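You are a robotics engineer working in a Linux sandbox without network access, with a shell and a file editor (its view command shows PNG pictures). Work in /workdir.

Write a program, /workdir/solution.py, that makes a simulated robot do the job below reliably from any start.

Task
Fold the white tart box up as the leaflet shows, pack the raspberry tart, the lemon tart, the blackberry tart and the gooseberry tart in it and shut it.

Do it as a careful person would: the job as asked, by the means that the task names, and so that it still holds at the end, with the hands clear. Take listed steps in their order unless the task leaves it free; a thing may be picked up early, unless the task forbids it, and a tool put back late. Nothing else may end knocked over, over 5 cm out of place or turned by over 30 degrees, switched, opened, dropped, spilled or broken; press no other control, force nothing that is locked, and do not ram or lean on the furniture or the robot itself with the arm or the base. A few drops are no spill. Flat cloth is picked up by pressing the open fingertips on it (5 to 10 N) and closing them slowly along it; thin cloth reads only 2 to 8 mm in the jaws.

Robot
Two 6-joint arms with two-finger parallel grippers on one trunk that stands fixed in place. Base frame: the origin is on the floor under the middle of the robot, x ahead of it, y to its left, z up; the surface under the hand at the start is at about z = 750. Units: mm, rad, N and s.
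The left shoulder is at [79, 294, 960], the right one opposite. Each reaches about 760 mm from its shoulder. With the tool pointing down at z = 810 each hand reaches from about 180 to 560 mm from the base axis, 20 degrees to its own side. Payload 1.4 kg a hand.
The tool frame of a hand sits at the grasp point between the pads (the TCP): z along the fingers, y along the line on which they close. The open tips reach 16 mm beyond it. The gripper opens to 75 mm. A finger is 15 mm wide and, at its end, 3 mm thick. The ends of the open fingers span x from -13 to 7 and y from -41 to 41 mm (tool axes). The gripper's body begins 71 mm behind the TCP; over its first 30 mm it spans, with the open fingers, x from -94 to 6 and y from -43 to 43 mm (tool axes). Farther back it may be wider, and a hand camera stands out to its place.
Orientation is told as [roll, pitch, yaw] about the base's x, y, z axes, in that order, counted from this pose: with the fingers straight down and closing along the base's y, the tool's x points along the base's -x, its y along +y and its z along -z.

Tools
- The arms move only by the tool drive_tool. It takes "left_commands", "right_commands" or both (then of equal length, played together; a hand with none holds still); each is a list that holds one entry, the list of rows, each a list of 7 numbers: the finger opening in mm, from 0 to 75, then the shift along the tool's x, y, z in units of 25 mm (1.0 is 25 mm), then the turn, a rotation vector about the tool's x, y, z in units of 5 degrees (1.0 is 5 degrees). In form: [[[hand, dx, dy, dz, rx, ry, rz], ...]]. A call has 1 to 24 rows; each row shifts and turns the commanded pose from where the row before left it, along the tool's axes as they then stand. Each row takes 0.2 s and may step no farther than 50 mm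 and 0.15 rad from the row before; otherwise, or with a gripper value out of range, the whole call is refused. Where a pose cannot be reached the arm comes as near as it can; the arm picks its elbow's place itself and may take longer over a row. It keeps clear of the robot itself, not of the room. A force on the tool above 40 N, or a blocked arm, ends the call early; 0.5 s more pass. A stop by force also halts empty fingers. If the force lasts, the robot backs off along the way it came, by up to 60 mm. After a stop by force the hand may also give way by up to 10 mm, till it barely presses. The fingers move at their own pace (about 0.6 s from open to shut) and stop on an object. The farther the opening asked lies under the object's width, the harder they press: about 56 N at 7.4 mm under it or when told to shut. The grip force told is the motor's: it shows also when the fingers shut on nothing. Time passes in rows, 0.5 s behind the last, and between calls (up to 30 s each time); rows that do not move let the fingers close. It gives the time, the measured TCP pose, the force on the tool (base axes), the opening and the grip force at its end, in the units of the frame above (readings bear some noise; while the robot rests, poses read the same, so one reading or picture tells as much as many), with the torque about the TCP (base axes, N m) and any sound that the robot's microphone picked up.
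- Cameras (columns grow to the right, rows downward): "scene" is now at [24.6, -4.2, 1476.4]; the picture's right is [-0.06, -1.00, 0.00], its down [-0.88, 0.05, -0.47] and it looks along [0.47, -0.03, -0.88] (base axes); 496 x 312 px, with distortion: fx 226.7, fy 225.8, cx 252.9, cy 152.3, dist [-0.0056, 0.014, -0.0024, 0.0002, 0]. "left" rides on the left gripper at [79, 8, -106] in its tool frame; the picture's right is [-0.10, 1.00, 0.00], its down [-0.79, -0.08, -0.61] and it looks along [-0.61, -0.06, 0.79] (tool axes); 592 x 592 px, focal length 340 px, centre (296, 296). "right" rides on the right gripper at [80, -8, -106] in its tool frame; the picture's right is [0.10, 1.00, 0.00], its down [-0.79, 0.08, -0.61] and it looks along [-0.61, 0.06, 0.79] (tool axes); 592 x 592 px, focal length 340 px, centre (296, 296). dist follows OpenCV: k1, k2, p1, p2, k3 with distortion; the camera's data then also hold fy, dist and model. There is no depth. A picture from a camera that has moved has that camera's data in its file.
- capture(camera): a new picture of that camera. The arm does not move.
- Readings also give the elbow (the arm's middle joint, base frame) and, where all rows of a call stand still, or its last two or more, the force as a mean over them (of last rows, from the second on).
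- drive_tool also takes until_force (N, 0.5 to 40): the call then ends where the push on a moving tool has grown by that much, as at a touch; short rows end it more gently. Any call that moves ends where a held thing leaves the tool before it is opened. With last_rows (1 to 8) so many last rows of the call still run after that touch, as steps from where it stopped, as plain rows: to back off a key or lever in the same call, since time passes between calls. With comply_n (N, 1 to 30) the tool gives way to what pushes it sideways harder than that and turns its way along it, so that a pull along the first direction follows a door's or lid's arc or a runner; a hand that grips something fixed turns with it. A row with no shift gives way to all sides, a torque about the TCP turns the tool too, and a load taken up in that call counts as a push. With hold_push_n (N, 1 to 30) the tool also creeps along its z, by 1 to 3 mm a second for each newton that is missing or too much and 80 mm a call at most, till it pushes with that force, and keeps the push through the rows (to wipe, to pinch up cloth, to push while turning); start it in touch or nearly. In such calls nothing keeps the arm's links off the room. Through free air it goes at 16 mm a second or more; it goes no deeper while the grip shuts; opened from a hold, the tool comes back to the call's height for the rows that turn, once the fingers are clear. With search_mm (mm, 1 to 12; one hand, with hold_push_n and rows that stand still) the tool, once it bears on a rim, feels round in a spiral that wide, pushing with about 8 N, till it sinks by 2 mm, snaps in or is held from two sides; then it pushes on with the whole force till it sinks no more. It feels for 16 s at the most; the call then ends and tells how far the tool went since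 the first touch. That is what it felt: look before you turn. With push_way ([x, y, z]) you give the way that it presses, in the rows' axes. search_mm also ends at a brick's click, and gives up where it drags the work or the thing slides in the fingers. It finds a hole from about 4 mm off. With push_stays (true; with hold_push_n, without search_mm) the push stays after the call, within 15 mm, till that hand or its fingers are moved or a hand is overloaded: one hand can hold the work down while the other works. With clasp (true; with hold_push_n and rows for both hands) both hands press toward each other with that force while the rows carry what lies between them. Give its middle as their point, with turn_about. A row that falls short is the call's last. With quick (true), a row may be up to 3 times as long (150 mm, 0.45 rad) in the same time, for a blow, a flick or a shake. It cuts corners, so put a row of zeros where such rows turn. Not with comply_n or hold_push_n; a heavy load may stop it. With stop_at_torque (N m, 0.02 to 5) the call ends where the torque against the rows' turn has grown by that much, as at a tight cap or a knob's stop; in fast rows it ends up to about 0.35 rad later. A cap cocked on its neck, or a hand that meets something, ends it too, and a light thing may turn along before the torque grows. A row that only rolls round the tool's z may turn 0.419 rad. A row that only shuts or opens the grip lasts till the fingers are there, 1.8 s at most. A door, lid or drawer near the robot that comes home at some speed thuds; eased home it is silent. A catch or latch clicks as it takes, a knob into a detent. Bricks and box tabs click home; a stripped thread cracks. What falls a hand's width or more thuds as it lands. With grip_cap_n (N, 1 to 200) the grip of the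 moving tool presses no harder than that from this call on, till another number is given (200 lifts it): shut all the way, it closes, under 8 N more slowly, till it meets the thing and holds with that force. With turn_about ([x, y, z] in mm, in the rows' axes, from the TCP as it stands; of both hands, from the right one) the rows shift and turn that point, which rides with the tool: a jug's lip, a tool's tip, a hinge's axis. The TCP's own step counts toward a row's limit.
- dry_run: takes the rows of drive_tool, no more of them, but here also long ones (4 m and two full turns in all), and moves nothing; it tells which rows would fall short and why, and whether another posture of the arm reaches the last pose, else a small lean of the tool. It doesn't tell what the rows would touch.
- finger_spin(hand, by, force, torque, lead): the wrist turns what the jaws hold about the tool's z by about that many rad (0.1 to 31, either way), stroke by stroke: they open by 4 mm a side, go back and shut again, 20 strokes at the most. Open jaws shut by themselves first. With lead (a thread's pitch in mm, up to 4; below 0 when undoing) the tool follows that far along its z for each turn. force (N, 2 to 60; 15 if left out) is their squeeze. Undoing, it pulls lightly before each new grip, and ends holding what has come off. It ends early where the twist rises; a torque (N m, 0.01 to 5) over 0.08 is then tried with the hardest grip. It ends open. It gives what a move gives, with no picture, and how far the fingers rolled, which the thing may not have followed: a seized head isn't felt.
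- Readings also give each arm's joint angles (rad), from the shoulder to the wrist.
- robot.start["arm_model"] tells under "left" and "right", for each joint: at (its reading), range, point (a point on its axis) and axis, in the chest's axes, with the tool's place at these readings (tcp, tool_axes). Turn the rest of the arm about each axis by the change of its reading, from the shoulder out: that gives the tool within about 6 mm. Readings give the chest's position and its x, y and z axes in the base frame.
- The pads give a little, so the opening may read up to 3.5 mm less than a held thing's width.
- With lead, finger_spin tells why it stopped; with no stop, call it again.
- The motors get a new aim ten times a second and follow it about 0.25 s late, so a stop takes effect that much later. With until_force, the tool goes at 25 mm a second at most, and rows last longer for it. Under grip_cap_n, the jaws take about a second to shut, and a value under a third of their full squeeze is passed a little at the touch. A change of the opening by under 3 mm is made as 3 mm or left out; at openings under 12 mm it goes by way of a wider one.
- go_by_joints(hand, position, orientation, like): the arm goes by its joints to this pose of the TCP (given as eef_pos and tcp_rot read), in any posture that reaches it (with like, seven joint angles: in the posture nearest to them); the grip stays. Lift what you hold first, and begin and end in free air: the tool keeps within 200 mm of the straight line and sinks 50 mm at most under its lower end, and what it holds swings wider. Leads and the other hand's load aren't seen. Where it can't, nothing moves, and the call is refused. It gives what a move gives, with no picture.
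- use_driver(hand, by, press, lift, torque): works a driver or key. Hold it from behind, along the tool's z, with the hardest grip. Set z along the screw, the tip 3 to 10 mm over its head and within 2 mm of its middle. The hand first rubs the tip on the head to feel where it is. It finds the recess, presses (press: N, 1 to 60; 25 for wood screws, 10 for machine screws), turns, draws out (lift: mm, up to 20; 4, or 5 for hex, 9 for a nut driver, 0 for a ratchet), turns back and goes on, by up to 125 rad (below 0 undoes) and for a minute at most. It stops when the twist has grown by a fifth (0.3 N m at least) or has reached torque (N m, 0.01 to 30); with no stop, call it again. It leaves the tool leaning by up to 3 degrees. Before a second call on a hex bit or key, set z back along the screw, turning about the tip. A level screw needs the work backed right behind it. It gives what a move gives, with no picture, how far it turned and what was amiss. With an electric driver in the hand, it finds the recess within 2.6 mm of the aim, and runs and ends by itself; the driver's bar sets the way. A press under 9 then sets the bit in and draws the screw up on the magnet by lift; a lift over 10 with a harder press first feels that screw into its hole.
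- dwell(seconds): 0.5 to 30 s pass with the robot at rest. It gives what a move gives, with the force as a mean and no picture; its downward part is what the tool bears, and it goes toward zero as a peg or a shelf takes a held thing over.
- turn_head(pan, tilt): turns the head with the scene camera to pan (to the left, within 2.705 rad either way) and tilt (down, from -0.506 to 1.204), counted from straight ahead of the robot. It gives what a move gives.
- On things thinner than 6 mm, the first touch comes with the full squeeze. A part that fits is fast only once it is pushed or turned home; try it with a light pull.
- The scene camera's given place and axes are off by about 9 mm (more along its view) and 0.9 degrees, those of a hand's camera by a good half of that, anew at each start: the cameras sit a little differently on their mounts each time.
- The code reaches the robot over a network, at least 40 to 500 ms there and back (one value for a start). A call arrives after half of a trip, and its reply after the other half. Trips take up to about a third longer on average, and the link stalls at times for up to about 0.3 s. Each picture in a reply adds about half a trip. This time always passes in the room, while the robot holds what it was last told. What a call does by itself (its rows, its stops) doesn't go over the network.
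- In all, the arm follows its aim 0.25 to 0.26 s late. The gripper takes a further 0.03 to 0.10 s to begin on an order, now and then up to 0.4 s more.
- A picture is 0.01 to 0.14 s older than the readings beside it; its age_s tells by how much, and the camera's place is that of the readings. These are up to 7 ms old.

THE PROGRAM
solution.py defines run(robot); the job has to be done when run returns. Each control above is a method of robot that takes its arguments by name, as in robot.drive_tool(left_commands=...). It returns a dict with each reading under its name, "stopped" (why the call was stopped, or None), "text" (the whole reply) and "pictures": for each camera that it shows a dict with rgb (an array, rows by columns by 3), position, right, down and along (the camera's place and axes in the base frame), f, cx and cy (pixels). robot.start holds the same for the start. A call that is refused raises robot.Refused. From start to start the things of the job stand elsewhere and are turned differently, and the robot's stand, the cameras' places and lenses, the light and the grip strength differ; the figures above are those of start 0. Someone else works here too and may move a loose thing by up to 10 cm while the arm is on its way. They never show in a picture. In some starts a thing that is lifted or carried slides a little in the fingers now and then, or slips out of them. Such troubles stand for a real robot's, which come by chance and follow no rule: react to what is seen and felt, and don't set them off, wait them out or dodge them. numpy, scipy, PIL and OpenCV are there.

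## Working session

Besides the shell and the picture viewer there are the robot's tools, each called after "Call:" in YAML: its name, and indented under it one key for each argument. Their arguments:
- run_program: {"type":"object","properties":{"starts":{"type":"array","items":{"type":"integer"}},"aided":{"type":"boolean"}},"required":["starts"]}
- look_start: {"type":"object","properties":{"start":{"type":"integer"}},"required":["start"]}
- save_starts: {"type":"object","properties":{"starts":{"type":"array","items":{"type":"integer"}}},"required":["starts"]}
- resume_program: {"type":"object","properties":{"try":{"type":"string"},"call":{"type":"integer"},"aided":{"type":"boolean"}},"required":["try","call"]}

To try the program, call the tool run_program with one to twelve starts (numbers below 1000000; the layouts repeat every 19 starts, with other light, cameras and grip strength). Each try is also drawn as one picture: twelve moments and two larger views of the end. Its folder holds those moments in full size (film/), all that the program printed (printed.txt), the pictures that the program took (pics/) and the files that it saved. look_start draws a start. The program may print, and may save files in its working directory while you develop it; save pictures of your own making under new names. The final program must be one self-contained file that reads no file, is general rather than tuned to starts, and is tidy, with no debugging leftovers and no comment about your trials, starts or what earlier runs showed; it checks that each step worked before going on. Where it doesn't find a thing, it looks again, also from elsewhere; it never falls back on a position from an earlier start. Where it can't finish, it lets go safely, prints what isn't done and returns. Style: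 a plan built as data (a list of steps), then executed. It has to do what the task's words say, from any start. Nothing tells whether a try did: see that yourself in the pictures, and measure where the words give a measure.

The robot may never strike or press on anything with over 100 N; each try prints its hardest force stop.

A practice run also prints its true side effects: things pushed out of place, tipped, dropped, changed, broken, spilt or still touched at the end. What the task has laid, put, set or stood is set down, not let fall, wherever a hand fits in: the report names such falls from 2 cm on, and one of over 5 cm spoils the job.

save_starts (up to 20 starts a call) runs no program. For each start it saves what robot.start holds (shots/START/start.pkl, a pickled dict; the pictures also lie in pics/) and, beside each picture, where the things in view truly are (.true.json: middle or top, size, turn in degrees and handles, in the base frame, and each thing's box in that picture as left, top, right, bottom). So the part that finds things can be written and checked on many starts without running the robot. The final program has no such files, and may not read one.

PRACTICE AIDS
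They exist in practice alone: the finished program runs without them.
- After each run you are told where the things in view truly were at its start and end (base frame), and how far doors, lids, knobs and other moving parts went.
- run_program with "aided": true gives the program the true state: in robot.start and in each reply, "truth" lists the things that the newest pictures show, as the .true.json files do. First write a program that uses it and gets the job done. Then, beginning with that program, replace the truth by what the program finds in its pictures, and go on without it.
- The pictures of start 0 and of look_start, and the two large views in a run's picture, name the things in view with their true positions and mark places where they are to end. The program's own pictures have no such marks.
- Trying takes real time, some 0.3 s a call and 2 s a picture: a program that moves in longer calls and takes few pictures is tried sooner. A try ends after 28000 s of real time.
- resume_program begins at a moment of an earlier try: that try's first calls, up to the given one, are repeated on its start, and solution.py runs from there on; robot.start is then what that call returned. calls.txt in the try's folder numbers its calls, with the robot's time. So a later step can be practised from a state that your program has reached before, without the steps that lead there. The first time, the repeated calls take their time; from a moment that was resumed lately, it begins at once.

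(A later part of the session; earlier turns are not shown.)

```bash
cd /workdir && cat fin/6_rig.py fin/5_arm.py; cat t_lid.py
```

```text
# ---------------------------------------------------------------- moving and looking

# One way to do something: the hand, what speaks against it, its poses in the box frame, and the details.
Option = namedtuple("Option", "hand cost poses detail", defaults=[None])
BULK = np.array([(79, 0, -112, 21), (-78, -28, -80, 17), (-78, 28, -80, 17), (-10, -28, -80, 17), (-10, 28, -80, 17),
                 (-44, 0, -112, 31), (-44, 0, -166, 42), (-3, -10, -54, 10), (-3, 10, -54, 10), (-84, -10, -60, 11),
                 (-84, 10, -60, 11), (1, -3, 12, 5), (1, 3, 12, 5)], float)
PARKED = {hand: Pose((230, y, 180), attitude(0), 75) for hand, y in zip(HANDS, (400, -400))}
WAYS_OUT = (0, 40), (40, 0), (0, 90), (50, 50), (90, 0), (90, 60), (140, 0), (140, 80)
AT_EASE, SAFE_GAP, BODY_MARGIN = 20.0, 35.0, 34.0


def fill(start, path, speed, spin):
    """The path with so many more poses that no row is longer than speed (mm) or spin (degrees)."""
    poses = []
    for pose in path:
        push = np.linalg.norm(pose.push - start.push)
        length = max((np.linalg.norm(pose.tip - start.tip) + push) / speed, push / 4,
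                     np.degrees(np.linalg.norm(rotvec(start.rotation.T @ pose.rotation))) / spin)
        count = max(1, int(np.ceil(length - 1e-3)))
        poses += [start.toward(pose, (i + 1) / count) for i in range(count)]
        start = pose
    return poses


def joint_path(postures):
    def count(a, b):
        return int(np.abs((b - a) * [1, 1, 1, 0.55, 0.55, 0.5]).max() / 0.06) + 2

    return np.concatenate([np.linspace(a, b, count(a, b))[1:] for a, b in zip(postures, postures[1:])])


class Rig:
    """Moves the hands in the box frame, and keeps track of the box."""

    def __init__(self, robot):
        self.robot, self.reply = robot, robot.start
        self.arms = {hand: Arm(robot.start, hand) for hand in HANDS}
        self.box, self.shape, self.other_shapes, self.room = Frame(400, -100, 0), Shape({}), [], None
        self.eye, self.last_views, self.tints, self.clicks = None, {}, {}, 0
        self.sheet, self.tarts, self.packed, self.locked, self.attempt = None, {}, {}, {}, 0

    def all_tarts(self):
        """Where the tarts were last seen, in the base frame; the packed ones go with the box."""
        return self.tarts | {name: self.box.world(middle) for name, middle in self.packed.items()}

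    def for_arm(self, hand, pose):
        """A pose of the box frame as the arm's model has to take it."""
        return pose.seen_from(WORLD, self.box).but(shift=-self.arms[hand].offset)

    def in_box(self, hand, pose):
        return pose.but(shift=self.arms[hand].offset).seen_from(self.box, WORLD)

    def goal(self, hand):
        return self.in_box(hand, self.arms[hand].goal)

    def width(self, hand):
        return self.reply[hand + "_width"]

    def joints(self, hand):
        """The joints' angles, less what the hand's push has bent them by."""
        arm = self.arms[hand]
        q = arm.joints(self.reply)
        return q - arm.chain.effort(q, arm.goal.push) * Chain.HIDDEN_GIVE

    def where(self, hand):
        """The pose that the hand has got to."""
        return self.in_box(hand, self.arms[hand].pose_at(self.joints(hand), self.width(hand)))

    def lag(self, hand):
        """How far the finger tips are held back from their goal."""
        return np.linalg.norm(self.where(hand).tip - self.goal(hand).tip)

    def call(self, control, **arguments):
        try:
            self.reply = {**self.reply, **getattr(self.robot, control)(**arguments)}
        except self.robot.Refused as refusal:
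            raise Trouble(f"{control} was refused: {refusal}") from refusal
        self.clicks += sum(line.count("click") for line in self.reply["text"].split("\n") if line.startswith("heard"))

    def pause(self, seconds):
        self.call("dwell", seconds=seconds)

    def go(self, hand, *path, speed=35.0, spin=6.5, rest=0, cap=None):
        """Takes a hand through poses; it rests for so many rows at the end. cap limits the grip from now on."""
        arm = self.arms[hand]
        poses = fill(arm.goal, [self.for_arm(hand, pose) for pose in path], speed, spin)
        rows = arm.rows_for(poses + poses[-1:] * rest)
        while rows:
            extra, arm.cap = ({}, arm.cap) if cap in (None, arm.cap) else ({"grip_cap_n": cap}, cap)
            before = self.reply
            self.call("drive_tool", **{hand + "_commands": [[row for row, _ in rows[:24]]]}, **extra)
            stop = self.reply["stopped"]
            short = re.search(rf"{hand} hand out of reach(?:.*short by ([\d.]+) mm and ([\d.]+) rad)?", self.reply["text"])
            done = int(re.search(r"row (\d+)", stop)[1]) if stop and "row" in stop else min(len(rows), 24)
            (arm.q, arm.lead, arm.sent, arm.goal), rows = rows[done - 1][1], rows[done:]
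            if stop:
                self.restore(OTHER[hand], before)
            if stop or short:
                with suppress(Trouble):
                    self.call("go_by_joints", hand=hand, position=list(self.reply[hand + "_eef_pos"]),
                              orientation=list(self.reply[hand + "_tcp_rot"]), like=list(self.reply[hand + "_joint angles"]))
                arm.take_over(self.reply, arm.goal.width)
                if stop and (arm.holding or "left the tool" not in stop):
                    raise Trouble(stop)
                if short and not (short[1] and float(short[1]) < 4 and float(short[2]) < 0.1):
                    raise Trouble(f"the {hand} arm is in the robot's own way")
                rows = arm.rows_for([state[-1] for _, state in rows] or poses[-1:] * bool(stop))
            if arm.holding and self.width(hand) < 0.8:
                raise Trouble(f"the {hand} hand has lost its hold")

    def restore(self, hand, before):
        """A stop leaves the resting hand slack as well; if it was pressing, it presses again."""
        arm, goal = self.arms[hand], self.goal(hand)
        arm.take_over(before, goal.width)
        if goal.push.any():
            self.go(hand, goal)

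    def settle(self, hand, axes=(1, 1, 0), within=1.5):
        """Shifts the command until the tips rest at their goal despite the joints' friction."""
        arm = self.arms[hand]
        for _ in range(2):
            miss = (self.goal(hand).tip - self.where(hand).tip) * axes
            if np.linalg.norm(miss) > within:
                arm.trim = np.clip(arm.trim + 0.7 * self.box.rotation @ miss, -12, 12)
                self.go(hand, self.goal(hand))

    def gap(self, balls):
        """How far balls of the base frame are from the things and from the card, in any shape that it may have."""
        local = np.concatenate([self.box.local(balls[..., :3]), balls[..., 3:]], -1)
        gaps = np.min([shape.gap(local) for shape in (self.shape, *self.other_shapes)], 0)
        return np.minimum(gaps, self.room.gap(balls)) if self.room else gaps

    def clearance(self, hand, postures, width):
        """The share of a safe distance that the arm keeps on a way; that distance grows from what its ends have."""
        postures = np.r_[[self.arms[hand].q], postures]
        other, balls = self.arms[OTHER[hand]], self.arms[hand].balls(postures, width)
        own = np.minimum(gap_between(balls, other.balls(other.q, other.goal.width)), body_gap(balls[:, :-7]))
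        gaps, growth = np.minimum(self.gap(balls), 3.2 * (own - 21)), 6 * np.arange(len(postures))
        safe = np.minimum(np.minimum(gaps[0] + growth, gaps[-1] + growth[::-1]), SAFE_GAP)
        return 1 - ((safe - gaps) / (np.maximum(safe, 0) + 10)).max()

    def detour(self, hand, way, width):
        """Bends a way that passes close to something, by trial, till it keeps clearer; gives it and its clearance."""
        arm, chance, widest = self.arms[hand], np.random.default_rng(0), self.clearance(hand, way, width)
        knots = np.r_[[arm.q], way][np.linspace(0, len(way), 5).round().astype(int)]
        for _ in range(250):
            tried = knots + np.outer((0, *chance.random(3), 0), chance.normal(0, 0.15, 6))
            if widest < 0.7 and (arm.chain.room(tried) >= np.minimum(arm.chain.room(knots), 0.15)).all():
                if (share := self.clearance(hand, joint_path(tried), width)) > widest + 0.01:
                    knots, way, widest = tried, joint_path(tried), share
        return way, widest

    def travel(self, hand, pose, least=0.15):
        """Takes a hand through free air, by the shortest of several ways that keeps clear of everything."""
        arm = self.arms[hand]
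        last = arm.solve(self.for_arm(hand, pose))
        if last is None:
            raise Trouble(f"the {hand} hand cannot reach far enough")
        if np.abs(last - arm.q).max() > 0.5:
            arm.offset, arm.trim = np.zeros(3), np.zeros(3)

        def exits(end, q):
            raised = [arm.solve(end.back(back).but(shift=EZ * up), q) for back, up in WAYS_OUT]
            return [[q]] + [[q, high] for high in raised if high is not None and arm.chain.room(high) > 0.03]

        ways = []
        for out, home in product(exits(arm.goal, arm.q), exits(self.for_arm(hand, pose), last)):
            middles = (out[-1] + home[-1]) / 2 - np.outer((0.2, 0.45, 0.7), (0, 0.8, 0.3, -1.1, 0, 0))
            ways += [joint_path(out + middle + home[::-1])
                     for middle in [[]] + [[q] for q in middles if arm.chain.room(q) > 0.04]]
        best, widest, width = None, -np.inf, max(arm.goal.width, pose.width)
        for way in sorted(ways, key=len):
            share = self.clearance(hand, way, width)
            best, widest = (way, share) if share > widest + 0.02 else (best, widest)
            if widest > 0.85:
                break
        if widest < 0.6:
            best, widest = self.detour(hand, best, width)
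        self.note_gap(hand, widest)
        if widest < least:
            raise Trouble(f"there is no clear way for the {hand} hand")
        path = [self.in_box(hand, arm.pose_at(q, arm.goal.width if i < 2 else pose.width)) for i, q in enumerate(best)]
        self.go(hand, *path[:-1], pose, speed=42, spin=8)

    def note_gap(self, hand, gap):
        pass

    def is_parked(self, hand):
        return np.linalg.norm(self.arms[hand].goal.tip - PARKED[hand].tip) < 15

    def park(self, *hands):
        for hand in hands:
            if not self.is_parked(hand):
                self.travel(hand, PARKED[hand].seen_from(self.box, WORLD), -np.inf)

    def comfort(self, places, options, margin=15):
        """For each place of the box and each option, the least room (mm, or half degrees) left to the arm."""
        count = max(len(option.poses) for option in options)
        paths = [(option.poses + option.poses[-1:] * count)[:count] for option in options]
        tips = np.array([[pose.tip for pose in path] for path in paths])
        rotations = np.array([[pose.rotation for pose in path] for path in paths])
        bulk = np.tile(BULK, tips.shape[:2] + (1, 1))
        bulk[..., -6:, 1] += np.multiply.outer([[pose.width for pose in path] for path in paths], [-0.5, 0.5] * 3)
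        result = np.empty((len(places), len(options)))
        for hand, arm in self.arms.items():
            own = np.array([option.hand == hand for option in options])
            for i, place in enumerate(places if own.any() else []):
                rotation = place.rotation @ rotations[own]
                position = place.world(tips[own]) - rotation @ TIP
                q = arm.chain.postures(position, rotation) - arm.errors[:6]
                true, read = placed(bulk[own], position, rotation), placed(bulk[own], *arm.chain.forward(q)[:2])
                result[i, own] = np.min([2 * np.degrees(arm.chain.room(q)), self.room.gap(true) - margin,
                                         body_gap(read) - BODY_MARGIN - 3 * self.attempt], (0, 2))
        return result

    def arm_balls(self, option, place=None):
        """The balls of an arm at each pose of an option."""
        arm, poses = self.arms[option.hand], [pose.seen_from(WORLD, place or self.box) for pose in option.poses]
        rotations = np.array([pose.rotation for pose in poses])
        q = arm.chain.postures(WORLD.world([pose.tip for pose in poses]) - rotations @ TIP, rotations)
        return arm.balls(q - arm.errors[:6], max(pose.width for pose in poses))

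    def worth(self, places, options, margin=15):
        """How good the options are at each place. A new attempt weighs them a little differently."""
        whims = [min(self.attempt, 2) * np.sin(99 * self.attempt * (option.poses[0].rotation @ [1, 2, 3]).sum()) ** 2
                 for option in options]
        costs = np.array([option.cost for option in options]) + 2 * np.array(whims)
        return np.minimum(self.comfort(places, options, margin), AT_EASE) - costs

    def view(self, camera):
        """A new picture, with its camera where the calibration has it and the arms masked."""
        self.call("capture", camera=camera)
        view = View(self.reply["pictures"][camera])
        for hand, arm in self.arms.items():
            if hand == camera:
                view.pose = arm.camera_on(*arm.true_pose(self.joints(hand)), arm.errors)
                view.hide(arm.balls(self.joints(hand), self.width(hand))[:22] + [0, 0, 0, 1.5])
                view.hide(np.r_[self.arms[hand].true_pose(self.joints(hand))[0], 0.8 * self.width(hand) * arm.holding][None])
                view.hidden[450:] = True
                self.last_views[hand] = copy(view)
        if camera == "scene" and self.eye:
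            view.pose, view.spread = self.eye, np.repeat([0.004, 1.5], 3)
        for hand in set(HANDS) - {camera}:
            view.hide(self.arms[hand].cover(self.joints(hand), self.width(hand)))
        view.grade(self.room.is_wood if self.room else before_robot, self.tints.get(camera))
        return view

    def sight(self, hand, reach=25, swing=6, unsure=None):
        """Finds the box, and the unsure creases' angles, in a hand's picture; corrects the hand by it."""
        view, arm = self.view(hand), self.arms[hand]
        fit = locate(view, self.box, self.shape, reach, swing, unsure or {})
        tip = WORLD.world(arm.pose_at(self.joints(hand), 0).tip)
        arm.offset = fit.pose[0] + fit.pose[1] @ view.pose[1].T @ (tip - view.pose[0]) - tip
        self.box, self.shape = fit.box, fit.shape.but(self.locked)

    def glance(self, hand, reach=15, swing=4):
        """A sighting from nearby, where too little may show to trust its angles; gives the shape seen, if any."""
        known = self.shape
        with suppress(Trouble):
            self.sight(hand, reach, swing)
            seen, self.shape = self.shape, known
            return seen
        return None

    def expect_box(self, hand):
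        """The glance before a hand goes in. Only after two failed attempts does it go in without seeing the box."""
        seen = self.glance(hand, 25, 6)
        if not seen and self.attempt < 2:
            raise Trouble("the box is not where it should be")
        return self.shape.but({hinge: seen[hinge] for hinge in HINGES if seen})

    def vantages(self, hand, unsure):
        """Poses from which this hand's camera can measure the unsure creases, each with the doubt that it leaves."""
        target = np.mean([self.shape.point(name, PANELS[name].hinge) for name in unsure] + [np.zeros(3)], 0)
        options, arm, rated = [], self.arms[hand], []
        distances = (310, 400, 470) if self.other_shapes else (310, 400)
        for yaw, (lean, slant), far in product(range(0, 360, 30), ((-10, 40), (5, 22), (10, 35), (30, 20)), distances):
            rotation = attitude(yaw, lean)
            tip = target - rotation @ (far * np.array([-sin(slant), 0, cos(slant)]) + CAMERA)
            options.append(Option(hand, 0, [Pose(tip, rotation, 75)]))
        for option, comfort in zip(options, self.comfort([self.box], options)[0]):
            if comfort > 8 and self.gap(self.arm_balls(option))[0] > SAFE_GAP + 8:
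                view, pose = copy(self.last_views[hand]), option.poses[0].seen_from(WORLD, self.box)
                view.pose = arm.camera_on(WORLD.world(pose.tip) - pose.rotation @ TIP, pose.rotation, arm.errors)
                view.back(self.room.is_wood)
                view.dark = view.hidden
                doubts, length = Fit(view, self.box, self.shape, [30, 30, 8], dict.fromkeys(unsure, 10.0)).foresee()
                cost = doubts[2:].sum() + doubts[:2].sum() / 4 + 1500 / (length + 1)
                rated.append(Option(hand, cost + np.linalg.norm(pose.tip - arm.goal.tip) / 400, option.poses, view))
        return [option._replace(cost=option.cost + ambiguity(option.detail, self.box, self.shape, unsure))
                for option in sorted(rated, key=lambda option: option.cost)[:12]]

    def inspect(self, unsure, reach=45, swing=12):
        """Measures the box's place and creases from a good viewpoint; tries another if that shows too little."""
        options = sorted((option for hand in HANDS for option in self.vantages(hand, unsure)),
                         key=lambda option: option.cost)
        for hand, _, (pose,), _ in options[:1] + options[3:4]:
            self.park(OTHER[hand])
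            with suppress(Trouble):
                self.travel(hand, pose)
                return self.sight(hand, reach, swing, unsure)
        self.survey(unsure)

    def survey(self, unsure=None, reach=140, swing=35):
        """Finds the box and maps the table with the head's camera, with both hands out of the way."""
        self.park(*HANDS)
        view = self.view("scene")
        fit = locate(view, self.box, self.shape, reach, swing, unsure or {})
        self.box, self.room = fit.box, Room(view, fit.box, fit.shape)
        self.shape = self.shape.but({name: fit.shape[name] for name in unsure or ()})
        if self.sheet is not None:
            self.sheet = self.room.find_sheet(view, self.sheet)
            self.sort_things()
        return view

    def sort_things(self):
        self.room.sort_things(self.sheet, [middle for name, middle in self.tarts.items() if name not in self.packed])


def before_robot(points):
    """A part of the room that is likely to be table."""
    return (np.abs(points[..., 0] - 440) < 120) & (np.abs(points[..., 1] + 180) < 280)
# ---------------------------------------------------------------- the arms


class Arm:
    """One arm: its command, and the errors between what its motors read and where it truly is."""

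    # Joint offsets, sag of three joints per N m, turn and shift of the camera on its mount.
    PRIOR = np.r_[np.zeros(6), 0.0012, 0.0016, 0.0065, np.zeros(6)]
    SPREAD = np.r_[np.full(6, 0.035), 0.0007, 0.0007, 0.002, np.full(3, 0.007), np.full(3, 4.0)]
    TIP_CORNER = np.array([5.9, 1.7, 15.7])

    def __init__(self, start, hand):
        self.hand, self.chain, self.errors = hand, Chain(start, hand), self.PRIOR.copy()
        (position, rotation), (eye, axes) = read_pose(start, hand), View(start["pictures"][hand]).pose
        self.mount = rotation.T @ (eye - position), rotation.T @ axes
        self.sightings, self.tips = [], None
        self.offset, self.cap, self.holding = np.zeros(3), 200, False
        self.take_over(start, start[hand + "_width"])

    def take_over(self, reply, width):
        """Goes on from where the hand is."""
        self.q = self.sent = self.joints(reply)
        self.lead, self.trim, self.goal = np.zeros(6), np.zeros(3), self.pose_at(self.q, width)

    def joints(self, reply):
        q = np.array(reply[self.hand + "_joint angles"])[Chain.JOINTS]
        exact = self.chain.inverse(*read_pose(reply, self.hand), q)
        return q if exact is None else exact

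    def bend(self, weight, errors):
        return errors[:6] + np.r_[0, errors[6:9], 0, 0] * weight

    def true_pose(self, q):
        return self.chain.forward(q + self.bend(self.chain.weight(q), self.errors))[:2]

    def pose_at(self, q, width):
        position, rotation = self.true_pose(q)
        return Pose(WORLD.local(position + rotation @ TIP), rotation, width)

    def camera_on(self, position, rotation, errors):
        return position + rotation @ (self.mount[0] + errors[12:]), rotation @ self.mount[1] @ turn(errors[9:12])

    def solve(self, pose, q=None):
        """The motor angles (near q) that truly put the finger tips at this pose, or None."""
        position = WORLD.world(pose.tip) - pose.rotation @ TIP
        first = self.chain.postures(position, pose.rotation) if q is None else q + self.errors[:6]
        true = self.chain.inverse(position, pose.rotation, first)
        return None if true is None else true - self.bend(self.chain.weight(true - self.errors[:6]), self.errors)

    def balls(self, q, width):
        """The hand, wrist and forearm (the last seven) as balls in the base frame, for one posture or many."""
        position, rotation, points, _ = self.chain.forward(q + self.errors[:6])
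        hand = hand_balls(width)
        shares = np.linspace(0, 1, 7)[:, None]
        centres = np.concatenate([hand[:, :3] @ np.swapaxes(rotation, -1, -2) + position[..., None, :],
                                  points[..., 4:5, :], points[..., 3:5, :].mean(-2, keepdims=True),
                                  points[..., 2:3, :] * shares + points[..., 3:4, :] * (1 - shares)], -2)
        radii = np.broadcast_to(np.r_[hand[:, 3], np.full(9, 42.0)][:, None], centres.shape[:-1] + (1,))
        return np.concatenate([centres, radii], -1)

    def cover(self, q, width):
        """Balls that cover all of the arm in a picture."""
        points = self.chain.forward(q + self.errors[:6])[2]
        links = np.r_[np.linspace(points[1], points[2], 8), np.linspace(points[2], points[3], 10)]
        return np.r_[self.balls(q, width) + [0, 0, 0, 9], np.c_[links, np.r_[np.full(8, 70), np.linspace(75, 52, 10)]]]

    def rows_for(self, poses):
        """For each pose of the base frame the row of drive_tool and the arm's state after it."""
        q, lead, sent, rows = self.q, self.lead, self.sent, []
        for pose in poses:
            before, q = q, self.solve(pose.but(shift=self.trim), q)
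            if q is None:
                raise Trouble(f"the {self.hand} hand cannot reach far enough")
            lead = np.clip(lead + 2 * (q - before), -Chain.FRICTION, Chain.FRICTION)
            command = q + lead + self.chain.effort(q, pose.push) * (Chain.GIVE + Chain.HIDDEN_GIVE)
            command = np.clip(command, self.chain.limits[:, 0] + 0.035, self.chain.limits[:, 1] - 0.035)
            step = self.chain.step(sent, command)
            count = int(max(np.linalg.norm(step[:3]) / 46, np.linalg.norm(step[3:]) / 0.143)) + 1
            for part in np.linspace(sent, command, count + 1)[1:]:
                row = np.r_[np.clip(pose.width, 0, 75), self.chain.step(sent, part) / np.repeat([25, np.radians(5)], 3)]
                rows.append((row.tolist(), (q, lead, part, pose)))
                sent = part
        return rows

    def add_sighting(self, q, fit):
        covariance = fit.covariance[3:, 3:] + np.diag(np.repeat([0.003, 0.8], 3) ** 2)
        whiten = np.linalg.inv(np.linalg.cholesky(covariance))
        self.sightings.append((q, self.chain.weight(q), fit.box, *fit.pose, whiten))

    def misfits(self, errors, box):
        """All sightings of the flat blank and of the finger tips against the model, in standard deviations."""
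        parts = [(errors - self.PRIOR) / self.SPREAD]
        for q, weight, seen, eye, axes, whiten in self.sightings:
            position, rotation = self.camera_on(*self.chain.forward(q + self.bend(weight, errors))[:2], errors)
            rotation = seen.rotation @ box.rotation.T @ rotation
            parts.append(whiten @ np.r_[rotvec(rotation @ axes.T), seen.world(box.local(position)) - eye])
        if self.tips:
            lens, pixels, width = self.tips
            corners = np.array([(self.TIP_CORNER + EY * width / 2) * [1, side, 1] for side in (-1, 1)])
            parts.append((project(corners, self.camera_on(np.zeros(3), np.eye(3), errors), *lens) - pixels).ravel())
        return np.concatenate(parts)


def fit_errors(arms, guess):
    """Fits both arms' errors and the blank's place to all sightings; gives that place."""
    spread = np.array([10.0, 10.0, 1.7])

    def misfits(x):
        parts = [arm.misfits(errors, Frame(*x[30:])) for arm, errors in zip(arms, x[:30].reshape(2, -1))]
        return np.concatenate(parts + [(x[30:] - guess.values) / spread])

    first = np.concatenate([arm.errors for arm in arms] + [guess.values])
    scale = np.r_[Arm.SPREAD, Arm.SPREAD, spread]
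    x = least_squares(misfits, first, x_scale=scale, loss="soft_l1", f_scale=2.0, max_nfev=20).x
    for arm, errors in zip(arms, x[:30].reshape(2, -1)):
        arm.errors = errors
        arm.goal = arm.pose_at(arm.q, arm.goal.width)
    return Frame(*x[30:])


def body_gap(balls):
    """How far balls are from the robot's platform and from the arms' feet."""
    x, y, z, radius = np.moveaxis(balls, -1, 0)
    platform = np.hypot(np.maximum(x - 146, 0), np.maximum(z - 835, 0))
    foot = np.hypot(np.maximum(np.hypot(x - 60, np.abs(y) - 300) - 40, 0), np.maximum(z - 990, 0))
    return (np.minimum(platform, foot) - radius).min(-1)
from ld import *
rig=rig_of(sys.argv[1],int(sys.argv[2])); D=lid_demands(rig); print(rig.box.values,rig.sheet.values,[len(d) for d in D])
for th in (-24,-8,8,24):
    print('theta',th)
    for x in range(560,300,-40):
        row=[]
        for y in (-30,-80,-130,-180,-230):
            p=Frame(x,y,th); row.append(','.join(f'{max(rig.worth([p],d).max(),-9):2.0f}' for d in D)+f'|{max(free_space(rig,[p],BASE)[0],-99):3.0f}')
        print(x,'  '.join(row))
```

```bash
cd /workdir && time python3 t_lid.py 116/15 20; cat ld.py; grep -n "SHUTTING_PLACE" fin/*; grep -n "def attitude" -A8 fin/*; grep -n "def hand_balls" -A22 fin/*
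```

```text
[ 455.4 -184.6  -16.6] [356.  64.  60.] [44, 10, 4, 6]
theta -24
560 -2,-9,-9,20| 17  -8,-9,-9,20| 27   1,-9,-9,20| 22  -5,-9,-9,20| 24   5,-9,-9,20| 37
520 -9,12,-9,20| -8  -9,12,-9,20| -8  -9,-9,-9,20| -8  -1,-9,-9,20| -8  -9,-9,-9,20|  7
480 -9,12,-9,20| -8  -9,12,-9,20| -8  -9,12,-9, 9| -8  -9,-9,-9, 9| -8  -9,-9,-9,20| -8
440 -9, 5,-8,20| -8  -9,12,-8,-1| -8  -9,12, 2,-9| -8  -9,-9,-9,-9| -3  -9,-9,-9,-9| -8
400 -9, 5,-8,20| -8  -9,10,-9, 0| -8  -9,12,-9,-9| -8  -9,12,10,-9| 10  -9,-9,11,-9| -8
360 -9, 9,-8,20| -8  -9, 7,-9,20| -8  -9,10,-9,-1| -8  -9,12,-9,-9|  2  -9,-9,-9,-9| -8
320 -9, 9,-8,20| -8  -9,10,-9,20| -8  -9,10,-9,20| -8  -9,12,-9,-7| -8  -9, 8,-9,-9| -8
theta -8
560 19,12,-9,20| 13  20,-9,-9,20| 22  11,-9,-9,20| 37  20,-9,-9,20| 28  20,-9,-9,20| -8
520 -2,12,16,20| -8  -7,11,20,20| -8   9,-9,18,20| 12  14,-9,17,20| 39  -1,-9,-9,20|  3
480  1,16,-8,20| -8  -9,12,-4,20| -8  -9,-9, 5,20| -8  -6,-9,11,20| 21  -9,-9,17,20| 32
440 -9, 5,-8,20| -8  -6, 6,-8,20| -8  -9,12,-9,20| -8  -9,-9,-9,20| -8  -9,-9,-9,20| -8
400 -9, 5,-8,20| -8  -9, 9,-9, 2| -8  -9, 7,-9,-1| -8  -9,-9,-9,-9| -8  -9,-9,-9,-9| -8
360 -9, 9,-8,20| -8  -9, 7,-9,-9| -8  -9,10,-9,-9| -8  -9,12,-9,-9| 22  -9,-9,-9,-9| -8
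320 -9, 9,-8,20| -8  -9,14,-9,-9| -8  -9,10,-9,-9| -8  -9, 2,-9,-9| 17  -9,-9,-9,-9| -8
theta 8
560  8,-9,17,-9|  2   8,-9,17,-9| -8  -9,-9,17,-9| -8  -9,-9,17,-9| -8  -9,-9,17,-9| -8
520 20,12,-1,20| -8  19,-9, 0,20| -8  14,-9,-9,20| -3  -8,-9,-9,20| -8  -9,-9,-4, 7| -8
480 19,11,-8,20| -8  18, 8,-9,20| -8  13,-9,-9,20| -8  -5,-9,-9,20| 32  -9,-9,-9,14| -8
440  5, 5,-8,20| -8  12, 6,-9,20| -8  -9,-7,-9,20| -8  -9,-9,-9,20| 35  -9,-9,-9,20|  3
400 -9, 9,-9,20| -8  -9, 6,-9,20| -8  -9, 6,-9,20| -8  -9, 9,-9,20|  2  -9,-9,-9,20| -8
360 -9, 9,-9,20| -8  -9,10,-9,20| -8  -9,10,-9,20| -8  -9,12,-9,-7| -8  -9,-9,-9,-9| -8
320 -9, 9,-9,20| -8  -9,14,-9,-7| -8  -9,13,-9,-9| -8  -9,11,-9,-9|  2  -9,-9,-9,-9| -8
theta 24
560 -9,-6,13,-9| -8  -9,-9,-8,-9| -8  -9,-9,-9,-9| -8  -9,-9,-9,-9| -8  -9,-9,-9,-9| -8
520 -9, 7,-9,-9| -8  -9,-7,-9,-9| -8  -9,-9,-9,-9| -8  -9,-9,-9,-9| -8  -9,-9,-9,-9| -8
480 11, 8,-9,11| -8  -9, 6,-9,11| -8  -9,-9,-9, 4| -8  -9,-9,-9,-8| -8  -9,-9,-9,-9| -8
440 18, 9,-9,20| -8  -2,10,-9,20| -8  -9,-9,-9,14| -8  -9,-9,-9, 2|  2  -9,-9,-9,-9| -3
400 19, 9,-9,20| -8   6, 9,-9,20| -8  -9, 4,-9,20| -8  -9,-9,-9,20| 22  -9,-9,-9,12| 17
360 -6, 9,-9,20| -8  -9,14,-9,20| -8  -9,10,-9,20| -8  -9,-9,-9,20|  3  -9,-9,-9,20| -8
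320 -9, 9,-9,20| -8  -9,14,-9,20| -8  -9,13,-5,20| -8  -9,-9,-9, 3| -8  -9,-9, 3,-5| -8
import glob,pickle,json,time,sys
for f in sorted(glob.glob('/workdir/fin/[0-9]*.py')): exec(compile(open(f).read(),f,'exec'))
np.set_printoptions(linewidth=200,suppress=True,precision=1)
def start_of(s): return pickle.load(open(f'/workdir/shots/{s}/start.pkl','rb'))
def truth_of(s): return {t['name']:t for cam in ('right','left','scene') for t in json.load(open(f'/workdir/shots/{s}/pics/000_{cam}.true.json'))['things']}
def mont(t,n,f='/workdir/v/a.png'):
    t=t+[t[0]*0]*(-len(t)%n); cv2.imwrite(f,np.vstack([np.hstack(t[i:i+n]) for i in range(0,len(t),n)]))
def rig_of(run,step):
    import zlib,io,builtins
    g=globals(); g['_CLS']={k:v for k,v in g.items() if isinstance(v,type)}; builtins.DEVG=g
    class U(pickle.Unpickler):
        def persistent_load(s,pid): return None
    r=U(io.BytesIO(zlib.decompress(open(sorted(glob.glob('/workdir/runs/'+run.replace('/','_start')+('' if '/' in run else '*')+f'/ck_{step:02d}_*.pkl'))[-1],'rb').read()))).load()[0]
    r.__dict__.setdefault('locked',HEMMED if r.clicks>=2 else {}); return r
def recs(run):
    f=open(sorted(glob.glob('/workdir/runs/'+run.replace('/','_start')+('' if '/' in run else '*')+'/rec.pkl'))[-1],'rb')
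    while True:
        try: yield pickle.load(f)
        except EOFError: break
def view_of(o):
    rgb=cv2.imdecode(o['png'],1); e,a=o['pose']
    v=View(dict(f=o['focal'],cx=o['centre'][0],cy=o['centre'][1],rgb=rgb,position=e,right=a[:,0],down=a[:,1],along=a[:,2]))
    un=lambda b:np.unpackbits(b)[:rgb.shape[0]*rgb.shape[1]].reshape(rgb.shape[:2])>0
    v.hidden=un(o['hidden']); v.backed=un(o['backed']); v.back=lambda f:None; v.grade(None,o['usual']); del v.back
    return v
fin/8_steps.py:498:OVER_WALL, SHUTTING_PLACE = 67, (410, -130, 0)
fin/8_steps.py:604:    place = best_place(rig, demands + lid_demands(rig), SHUTTING_PLACE, 0.03, BASE)
fin/8_steps.py:606:        place = best_place(rig, demands, SHUTTING_PLACE, 0.02, BASE)
fin/8_steps.py:788:        arrange(rig, demands, SHUTTING_PLACE, 0.06, BASE)
fin/9_plan.py:19:    Step("fold the flap in", fold_flap, ("flap", 96, SHUTTING_PLACE), {"flap": 44}),
fin/1_chain.py:63:def attitude(yaw, lean=0.0):
fin/1_chain.py-64-    """A hand that points down. At yaw 0 it closes along Y with its camera at -X; lean lowers the camera's side."""
fin/1_chain.py-65-    return about(EZ, yaw) @ about(EY, -lean) @ DOWN
fin/1_chain.py-66-
fin/1_chain.py-67-
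fin/1_chain.py-68-def hand_balls(width):
fin/1_chain.py-69-    """The hand as balls (x, y, z, radius) in the tool frame."""
fin/1_chain.py-70-    finger = [(1, 1, 12, 4), (-3, 2, 0, 7), (-1, 4, -16, 7), (-16, 4, -14, 8), (-2, 6, -34, 9), (-22, 7, -32, 10),
fin/1_chain.py-71-              (-38, 7, -36, 9), (-3, 10, -54, 10), (-28, 10, -54, 12), (-56, 10, -54, 11), (-84, 10, -60, 11)]
fin/1_chain.py:68:def hand_balls(width):
fin/1_chain.py-69-    """The hand as balls (x, y, z, radius) in the tool frame."""
fin/1_chain.py-70-    finger = [(1, 1, 12, 4), (-3, 2, 0, 7), (-1, 4, -16, 7), (-16, 4, -14, 8), (-2, 6, -34, 9), (-22, 7, -32, 10),
fin/1_chain.py-71-              (-38, 7, -36, 9), (-3, 10, -54, 10), (-28, 10, -54, 12), (-56, 10, -54, 11), (-84, 10, -60, 11)]
fin/1_chain.py-72-    balls = [(x, side * (y + width / 2), z, radius) for x, y, z, radius in finger for side in (-1, 1)]
fin/1_chain.py-73-    balls += [(x, y, -80, 17) for x in (-10, -44, -78) for y in (-28, 0, 28)]
fin/1_chain.py-74-    balls += [(-44, 0, z, 31) for z in (-112, -140, -168)] + [(15, 0, -122, 9), (45, 0, -120, 9), (79, 0, -112, 21)]
fin/1_chain.py-75-    return np.array(balls, float)
fin/1_chain.py-76-
fin/1_chain.py-77-
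fin/1_chain.py-78-def placed(balls, position, rotation):
fin/1_chain.py-79-    """Balls of the tool frame for a TCP pose, or for many."""
fin/1_chain.py-80-    centres = balls[..., :3] @ np.swapaxes(rotation, -1, -2) + position[..., None, :]
fin/1_chain.py-81-    return np.concatenate([centres, np.broadcast_to(balls[..., 3:], centres[..., :1].shape)], -1)
fin/1_chain.py-82-
fin/1_chain.py-83-
fin/1_chain.py-84-def gap_between(a, b):
fin/1_chain.py-85-    """The least distance between two sets of balls."""
fin/1_chain.py-86-    apart = np.linalg.norm(a[..., :, None, :3] - b[..., None, :, :3], axis=-1)
fin/1_chain.py-87-    return (apart - a[..., :, None, 3] - b[..., None, :, 3]).min((-1, -2))
fin/1_chain.py-88-
fin/1_chain.py-89-
fin/1_chain.py-90-class Frame:
real	0m1.786s
user	0m1.741s
sys	0m0.072s
```

```bash
cd /workdir && cat fin/2_card.py; cat devf.py
```

```text
# ---------------------------------------------------------------- the card
# The box frame has its origin on the table under the middle of the base, Y toward the double front wall and
# Z up; the far side is at +X. All measures are those of the flat blank.


def oblong(x0, x1, y0, y1):
    return [(x0, y0), (x1, y0), (x1, y1), (x0, y1)]


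def edge_samples(polygon, step=4.0):
    """Points along a convex polygon in the middle of the card, and their normals out of it."""
    corners = np.c_[polygon, np.full(len(polygon), CARD / 2)]
    samples = []
    for a, b in zip(corners, np.roll(corners, -1, 0)):
        length = np.linalg.norm(b - a)
        if length >= 8:
            normal = np.cross(b - a, EZ) / length
            normal *= np.sign(normal @ (a - corners.mean(0)))
            shares = np.linspace(2, length - 2, max(2, int(length / step))) / length
            samples += [(a + (b - a) * share, normal) for share in shares]
    return np.array(samples)


def half_planes(polygon):
    """The edges of a convex polygon as eight rows (normal, distance), some of them twice."""
    corners = np.array(polygon, float)
    normals = (np.roll(corners, -1, 0) - corners) @ [[0, -1], [1, 0]]
    normals /= np.linalg.norm(normals, axis=1)[:, None] * np.sign(normals[0] @ (corners[0] - corners.mean(0)))
    return np.resize(np.c_[normals, (normals * corners).sum(1)], (8, 3))


class Panel:
    """A stiff part of the card: the panel that it hangs on, the middle of its crease and the way out from it."""

    def __init__(self, parent, hinge, out, *pieces):
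        self.parent, self.hinge, self.out = parent, np.r_[hinge, CARD / 2], np.r_[out, 0.0]
        self.axis, self.pieces = np.cross(self.out, EZ), [np.array(piece, float) for piece in pieces]
        self.length = max(((piece - hinge) @ out).max() for piece in self.pieces)
        self.samples = np.concatenate([edge_samples(piece) for piece in pieces])


def make_panels():
    front_ear = np.array([(89.5, 88), (134, 88), (134, 127), (124, 147.2), (89.5, 147.2)])
    back_ear = np.array([(89.5, -88), (134, -88), (134, -124), (124, -144.6), (89.5, -144.6)])
    wing = np.array([(81.5, -147), (90, -148.7), (97, -153), (110, -168), (123, -192), (123, -291), (81.5, -308.5)])
    inner_wall = [(-84, 147.3), (84, 147.3), (81.3, 193.6), (-81.3, 193.6)]
    tabs = oblong(-62, -32.5, 193.6, 196.4), oblong(32.5, 62, 193.6, 196.4)
    panels = {
        "base": Panel(None, (0, 0), (0, 0), oblong(-86.5, 86.5, -91.7, 91.6)),
        "front wall": Panel("base", (0, 91.6), (0, 1), oblong(-86.5, 86.5, 91.6, 140.5)),
        "wall top": Panel("front wall", (0, 140.5), (0, 1), oblong(-84, 84, 140.5, 147.3)),
        "inner wall": Panel("wall top", (0, 147.3), (0, 1), inner_wall, *tabs),
        "back wall": Panel("base", (0, -91.7), (0, -1), oblong(-86.5, 86.5, -140.8, -91.7)),
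        "lid": Panel("back wall", (0, -140.8), (0, -1), oblong(-81.5, 81.5, -314, -140.8)),
        "flap": Panel("lid", (0, -314), (0, -1), [(-76, -314), (76, -314), (66, -355), (-66, -355)]),
    }
    for name, x in (("far", 1), ("near", -1)):
        side = f"{name} side"
        panels[side] = Panel("base", (86.5 * x, 0), (x, 0), oblong(86.5 * x, 135.6 * x, -88, 88))
        panels[f"{name} front ear"] = Panel(side, (110 * x, 88), (0, 1), front_ear * [x, 1])
        panels[f"{name} back ear"] = Panel(side, (110 * x, -88), (0, -1), back_ear * [x, 1])
        panels[f"{name} wing"] = Panel("lid", (81.5 * x, -240), (x, 0), wing * [x, 1])
    return panels


PANELS = make_panels()
SIDES, HINGES = ("far side", "near side"), ("back wall", "lid")
PIECES = [name for name, panel in PANELS.items() for _ in panel.pieces]
PIECE_EDGES = np.array([half_planes(piece) for panel in PANELS.values() for piece in panel.pieces])
OWNERS = np.array([name for name, panel in PANELS.items() for _ in panel.samples])


def family(name):
    """A panel and all that hang on it."""
    return [name] + [kin for child, panel in PANELS.items() if panel.parent == name for kin in family(child)]


def rest_after(angle):
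    """The angle that a crease springs back to when it has been held at this one."""
    return max(0.0, 0.64 * (angle - 12))


class Shape:
    """The card with its creases at given angles in degrees."""

    def __init__(self, angles):
        self.angles = {name: float(angles.get(name, 0.0)) for name in PANELS}
        self.places = {"base": (np.eye(3), np.zeros(3))}
        for name, panel in PANELS.items():
            if panel.parent:
                rotation, shift = self.places[panel.parent]
                fold = about(panel.axis, self.angles[name])
                self.places[name] = rotation @ fold, rotation @ (panel.hinge - fold @ panel.hinge) + shift

    def __getitem__(self, name):
        return self.angles[name]

    def but(self, changes):
        return Shape({**self.angles, **changes})

    def point(self, name, flat):
        """Where a point of the flat blank has got to."""
        rotation, shift = self.places[name]
        return np.asarray(flat, float) @ rotation.T + shift

    def shaded(self, eye):
        """The panels that turn a steep outer face to this point. In the table's light such a face may look like wood."""
        return [name for name, (rotation, shift) in self.places.items()
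                if (eye - shift) @ rotation[:, 2] < 0 and rotation[2, 2] > -0.5 and name != "inner wall"]

    def solids(self, names):
        """The corners of the two faces of each piece of these panels."""
        for name in names:
            for piece in PANELS[name].pieces:
                yield [self.point(name, np.c_[piece, np.full(len(piece), z)]) for z in (0.0, CARD)]

    def edges(self):
        """For all edge samples: the point, the way out of the panel and the panel's normal."""
        parts = [(self.point(name, panel.samples[:, 0]), panel.samples[:, 1] @ self.places[name][0].T,
                  np.tile(self.places[name][0][:, 2], (len(panel.samples), 1))) for name, panel in PANELS.items()]
        return [np.concatenate(part) for part in zip(*parts)]

    def motion(self, crease, points, owners):
        """How points of the card move for a degree more at a crease."""
        panel = PANELS[crease]
        way = np.cross(self.places[crease][0] @ panel.axis, points - self.point(crease, panel.hinge))
        return np.radians(way) * np.isin(owners, family(crease))[:, None]

    def gap(self, balls, skip=()):
        """The least distance of balls from the table and from the panels that are not skipped."""
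        kept = [i for i, name in enumerate(PIECES) if name not in skip]
        rotations, shifts = map(np.array, zip(*(self.places[PIECES[i]] for i in kept)))
        local = (balls[..., None, :, :3] - shifts[:, None]) @ rotations
        edges = PIECE_EDGES[kept]
        beside = (local[..., :2] @ edges[..., :2].transpose(0, 2, 1) - edges[:, None, :, 2]).max(-1)
        apart = np.hypot(np.maximum(beside, 0), np.maximum(np.abs(local[..., 2] - CARD / 2) - CARD / 2, 0))
        return (np.minimum(apart.min(-2), balls[..., 2]) - balls[..., 3]).min(-1)
# ===== DEV HOOKS (not part of the final program)
import pickle, io, base64, builtins, time, traceback
builtins.DEVG = globals(); RESUME = FIRST = None; SPLIT = 0; TRIES = 9; UPTO = 99; DEV = {'n': 0, 'A': {}, 'B': None, 'T': {}, 'step': 0}
np.set_printoptions(linewidth=200, suppress=True, precision=1)
SHORT = {'right side': 'NS', 'left side': 'FS', 'right front ear': 'NFe', 'left front ear': 'FFe', 'right back ear': 'NBe', 'left back ear': 'FBe',
         'front wall': 'FW', 'wall top': 'WT', 'inner wall': 'IW', 'back wall': 'BW', 'lid': 'LID', 'right lid wing': 'NW', 'left lid wing': 'FWg', 'lid flap': 'FL'}
MINE = {'NS': 'near side', 'FS': 'far side', 'NFe': 'near front ear', 'FFe': 'far front ear', 'NBe': 'near back ear', 'FBe': 'far back ear', 'FW': 'front wall', 'WT': 'wall top', 'IW': 'inner wall', 'BW': 'back wall', 'LID': 'lid', 'NW': 'near wing', 'FWg': 'far wing', 'FL': 'flap'}
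INV = {v: k for k, v in MINE.items()}
def say(*a):
    with open('log.txt', 'a') as f: print(*a, file=f)
def I(v): return str(np.round(v).astype(int).tolist()).replace(' ', '')
def learn(r):
    for t in r.get('truth', []):
        n = t['name']
        if n == 'white tart box': DEV['B'] = t
        elif 'now' in t and n[15:] in SHORT: DEV['A'][SHORT[n[15:]]] = t['now']
        elif n.endswith(' tart') or 'sheet' in n: DEV['T'][n.split()[0]] = t
def tframe():
    b = DEV['B']; return b and Frame(b['centre'][0], b['centre'][1], b['yaw'] % 360 - 180)
def tstate():
    b = DEV['B']
    return (f"B{I(tframe().values)}" + (f"z{b['centre'][2]:.0f}" if b['centre'][2] > 753 else '') + ' ' + ' '.join(f"{k}{v:.0f}" for k, v in sorted(DEV['A'].items()) if abs(v) >= 1.5)) if b else ''
def dump(o):
    with open('rec.pkl', 'ab') as f: pickle.dump(o, f)
_call = Rig.call
def call(self, control, **kw):
    _call(self, control, **kw); DEV['n'] += 1; r = self.reply; learn(r)
    dump(dict(n=DEV['n'], control=control, r={k: v for k, v in r.items() if k != 'pictures'}))
    extra = [l for l in r['text'].split('\n') if 'heard' in l or 'out of reach' in l]
    if r['stopped'] or extra: say(f"!#{DEV['n']}", (r['stopped'] or '')[:110], *extra)
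    if control == 'dwell': say(f" #{DEV['n']} dwell", tstate())
Rig.call = call
_go = Rig.go
def go(self, hand, *a, **kw):
    if SPLIT and len(a) > 1 and kw.get('speed', 99) <= SPLIT:
        for p in a[:-1]: go(self, hand, p, **{**kw, 'rest': 0})
        a = a[-1:]
    try: _go(self, hand, *a, **kw)
    finally:
        r = self.reply; g, w = self.goal(hand), self.where(hand)
        say(f" #{DEV['n']} {hand[0]} g{I(g.tip)} e{I(w.tip - g.tip)} w{w.width:.1f} G{r[hand + '_gripper_force']:.0f} F{I(np.array(r[hand + '_contact_force']) @ self.box.rotation)}", tstate())
Rig.go = go
Rig.note_gap = lambda self, hand, gap: gap < 0.7 and say('! travel share', hand, round(gap, 2))
_view = Rig.view
def view(self, camera):
    v = _view(self, camera); DEV['view'] = v
    dump(dict(n=DEV['n'], control='view', camera=camera, png=cv2.imencode('.png', v.rgb)[1], focal=v.focal, centre=v.centre, pose=v.pose, hidden=np.packbits(v.hidden), backed=np.packbits(v.backed),
              usual=self.tints.get(camera), box=self.box.values, angles=self.shape.angles, B=DEV['B'], A=dict(DEV['A']), T=dict(DEV['T']), step=DEV['step']))
    return v
Rig.view = view
_locate = locate
def locate(view, box, shape, reach, swing, unsure):
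    dump(dict(n=DEV['n'], control='locate', args=(reach, swing, unsure)))
    try: f = _locate(view, box, shape, reach, swing, unsure)
    except Trouble: say(f"? #{DEV['n']} locate failed r{reach}", tstate()); raise
    t = tframe()
    say(f"= #{DEV['n']} {'scene' if view.size[0] < 500 else 'hand'} r{reach} share{f.share:.2f} len{f.length:.0f} moved{I(f.box.values - box.values)}", f"err{I(f.box.values - t.values)} cam{I(f.pose[0] - view.pose[0])}" if t else I(f.box.values),
        *[f"{INV[k]}={f.shape[k]:.0f}/{DEV['A'].get(INV[k], -99):.0f}" for k in INV if k in unsure or (t and abs(f.shape[k] - DEV['A'].get(INV[k], f.shape[k])) > 6)])
    return f
locate.__globals__['locate'] = locate
def traced(name, text):
    f = globals()[name]
    def g(*a, **k):
        t = time.process_time(); o = f(*a, **k); t = time.process_time() - t
        say(f"* {name}", text(o, *a, **k), f"{t:.0f}s" if t > 3 else ''); return o
    globals()[name] = g
def otext(rig, o):
    d = o.detail; d = d[0] if isinstance(d, tuple) else d; d = getattr(d, 'grip', d)
    return f"{o.hand} comfort{rig.comfort([rig.box], [o])[0, 0]:.0f} cost{o.cost:.0f} " + (f"{d.name} al{d.along:.0f} lean{d.lean:.0f} f{d.flip}" if isinstance(d, Grip) else f"z{I(o.poses[-1].rotation[:, 2] * 100)} x{I(o.poses[-1].rotation[:, 0] * 100)} at{I(o.poses[-1].tip)}")
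traced('choose', lambda o, rig, *a: otext(rig, o))
traced('take_side_to', lambda o, rig, *a: otext(rig, o))
traced('best_route', lambda o, rig, *a: otext(rig, o))
traced('best_place', lambda o, rig, demands, hint, *a: f"{I(rig.box.values)}->{I(o.values)} hint{hint} worth{I([rig.worth([o], d).max() for d in demands])} space{free_space(rig, [o], ON_TABLE)[0]:.0f}")
traced('fit_errors', lambda o, arms, guess: f"moved{I(o.values - guess.values)} " + (f"err{(o.values - tframe().values).round(1)} " if DEV['B'] else '') + ' '.join(f"{a.hand} n{len(a.sightings)} rms{np.sqrt(np.mean(a.misfits(a.errors, o)[15:] ** 2)):.1f} tips{a.tips is not None}" for a in arms))
traced('find_tarts', lambda o, rig, v: ' '.join(f"{k[0]}{I(p[:2] - DEV['T'][k]['centre'][:2]) if k in DEV['T'] else I(p[:2])}" for k, p in rig.tarts.items()) + f" sheet{rig.sheet is not None and I(rig.sheet.values)}")
traced('spot_tarts', lambda o, rig, hand, near: ' '.join(f"{k[0]}{I(p[:2])}" + (f"/{I(tframe().local(DEV['T'][k]['centre']))}" if k in DEV['T'] else '') for k, p in o.items()))
_CLS = {k: v for k, v in globals().items() if isinstance(v, type) and v.__module__ == Rig.__module__}
class _P(pickle.Pickler):
    def persistent_id(s, o): return 'robot' if o is DEV.get('robot') else None
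    def reducer_override(s, o):
        if isinstance(o, type) and _CLS.get(o.__name__) is o: return eval, (f"__import__('builtins').DEVG['_CLS']['{o.__name__}']",)
        return NotImplemented
def checkpoint(rig, i):
    import zlib
    r = copy(rig); r.reply = {k: v for k, v in rig.reply.items() if k != 'pictures'}; r.last_views = {}
    for h, v in rig.last_views.items():
        v = copy(v); v.rgb = v.tint = v.tone = None; v.dark = v.backed = v.hidden; r.last_views[h] = v
    f = io.BytesIO(); _P(f).dump((r, {k: v for k, v in DEV.items() if k not in ('robot', 'view')}))
    open(f"ck_{i:02d}_{DEV['n']}.pkl", 'wb').write(zlib.compress(f.getvalue()))
_carry_out = carry_out
def carry_out(rig, step):
    i = DEV['step'] = PLAN0.index(step); checkpoint(rig, i); say(f"== {i} {step.name} #{DEV['n']} t{rig.reply['t']:.0f}", tstate())
    return _carry_out(rig, step)
_recover = recover
def recover(rig, step):
    DEV['f'] = DEV.get('f', 0) + 1
    if DEV['f'] >= TRIES: raise KeyError('enough')
    return _recover(rig, step)
_print = print
def print(*a, **k):
    if 'file' not in k: say('!!', *a)
    _print(*a, **k)
_run, _Rig, PLAN0 = run, Rig, list(PLAN)
def run(robot):
    import zlib
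    DEV['robot'] = robot; learn(robot.start); g = globals(); first = 0
    if RESUME:
        class U(pickle.Unpickler):
            def persistent_load(s, pid): return robot
        rig, d = U(io.BytesIO(zlib.decompress(base64.b64decode(RESUME)))).load(); DEV.update(d); rig.sheet = Frame(*rig.sheet[:2], 0) if isinstance(rig.sheet, np.ndarray) else rig.sheet; rig.__dict__.setdefault('other_shapes', []); rig.__dict__.setdefault('locked', HEMMED if rig.clicks >= 2 else {}); first = d['step'] if FIRST is None else FIRST
    else: rig = Rig(robot)
    PLAN[:] = PLAN0[first:UPTO]; g['Rig'] = lambda r: rig
    try: _run(robot)
    except KeyError as e: say('!! CRASH', '' if 'enough' in str(e) else traceback.format_exc()[-900:])
    except Exception: say('!! CRASH', traceback.format_exc()[-900:])
    finally: g['Rig'] = _Rig
    if UPTO < len(PLAN0): DEV['step'] = UPTO; checkpoint(rig, UPTO)
    say(f"== end #{DEV['n']} t{rig.reply['t']:.0f}", tstate())
_see_lid = see_lid
def see_lid(rig):
    _see_lid(rig); say('* see_lid', I([rig.shape[k] for k in (*HINGES, 'flap')]), tstate())
```

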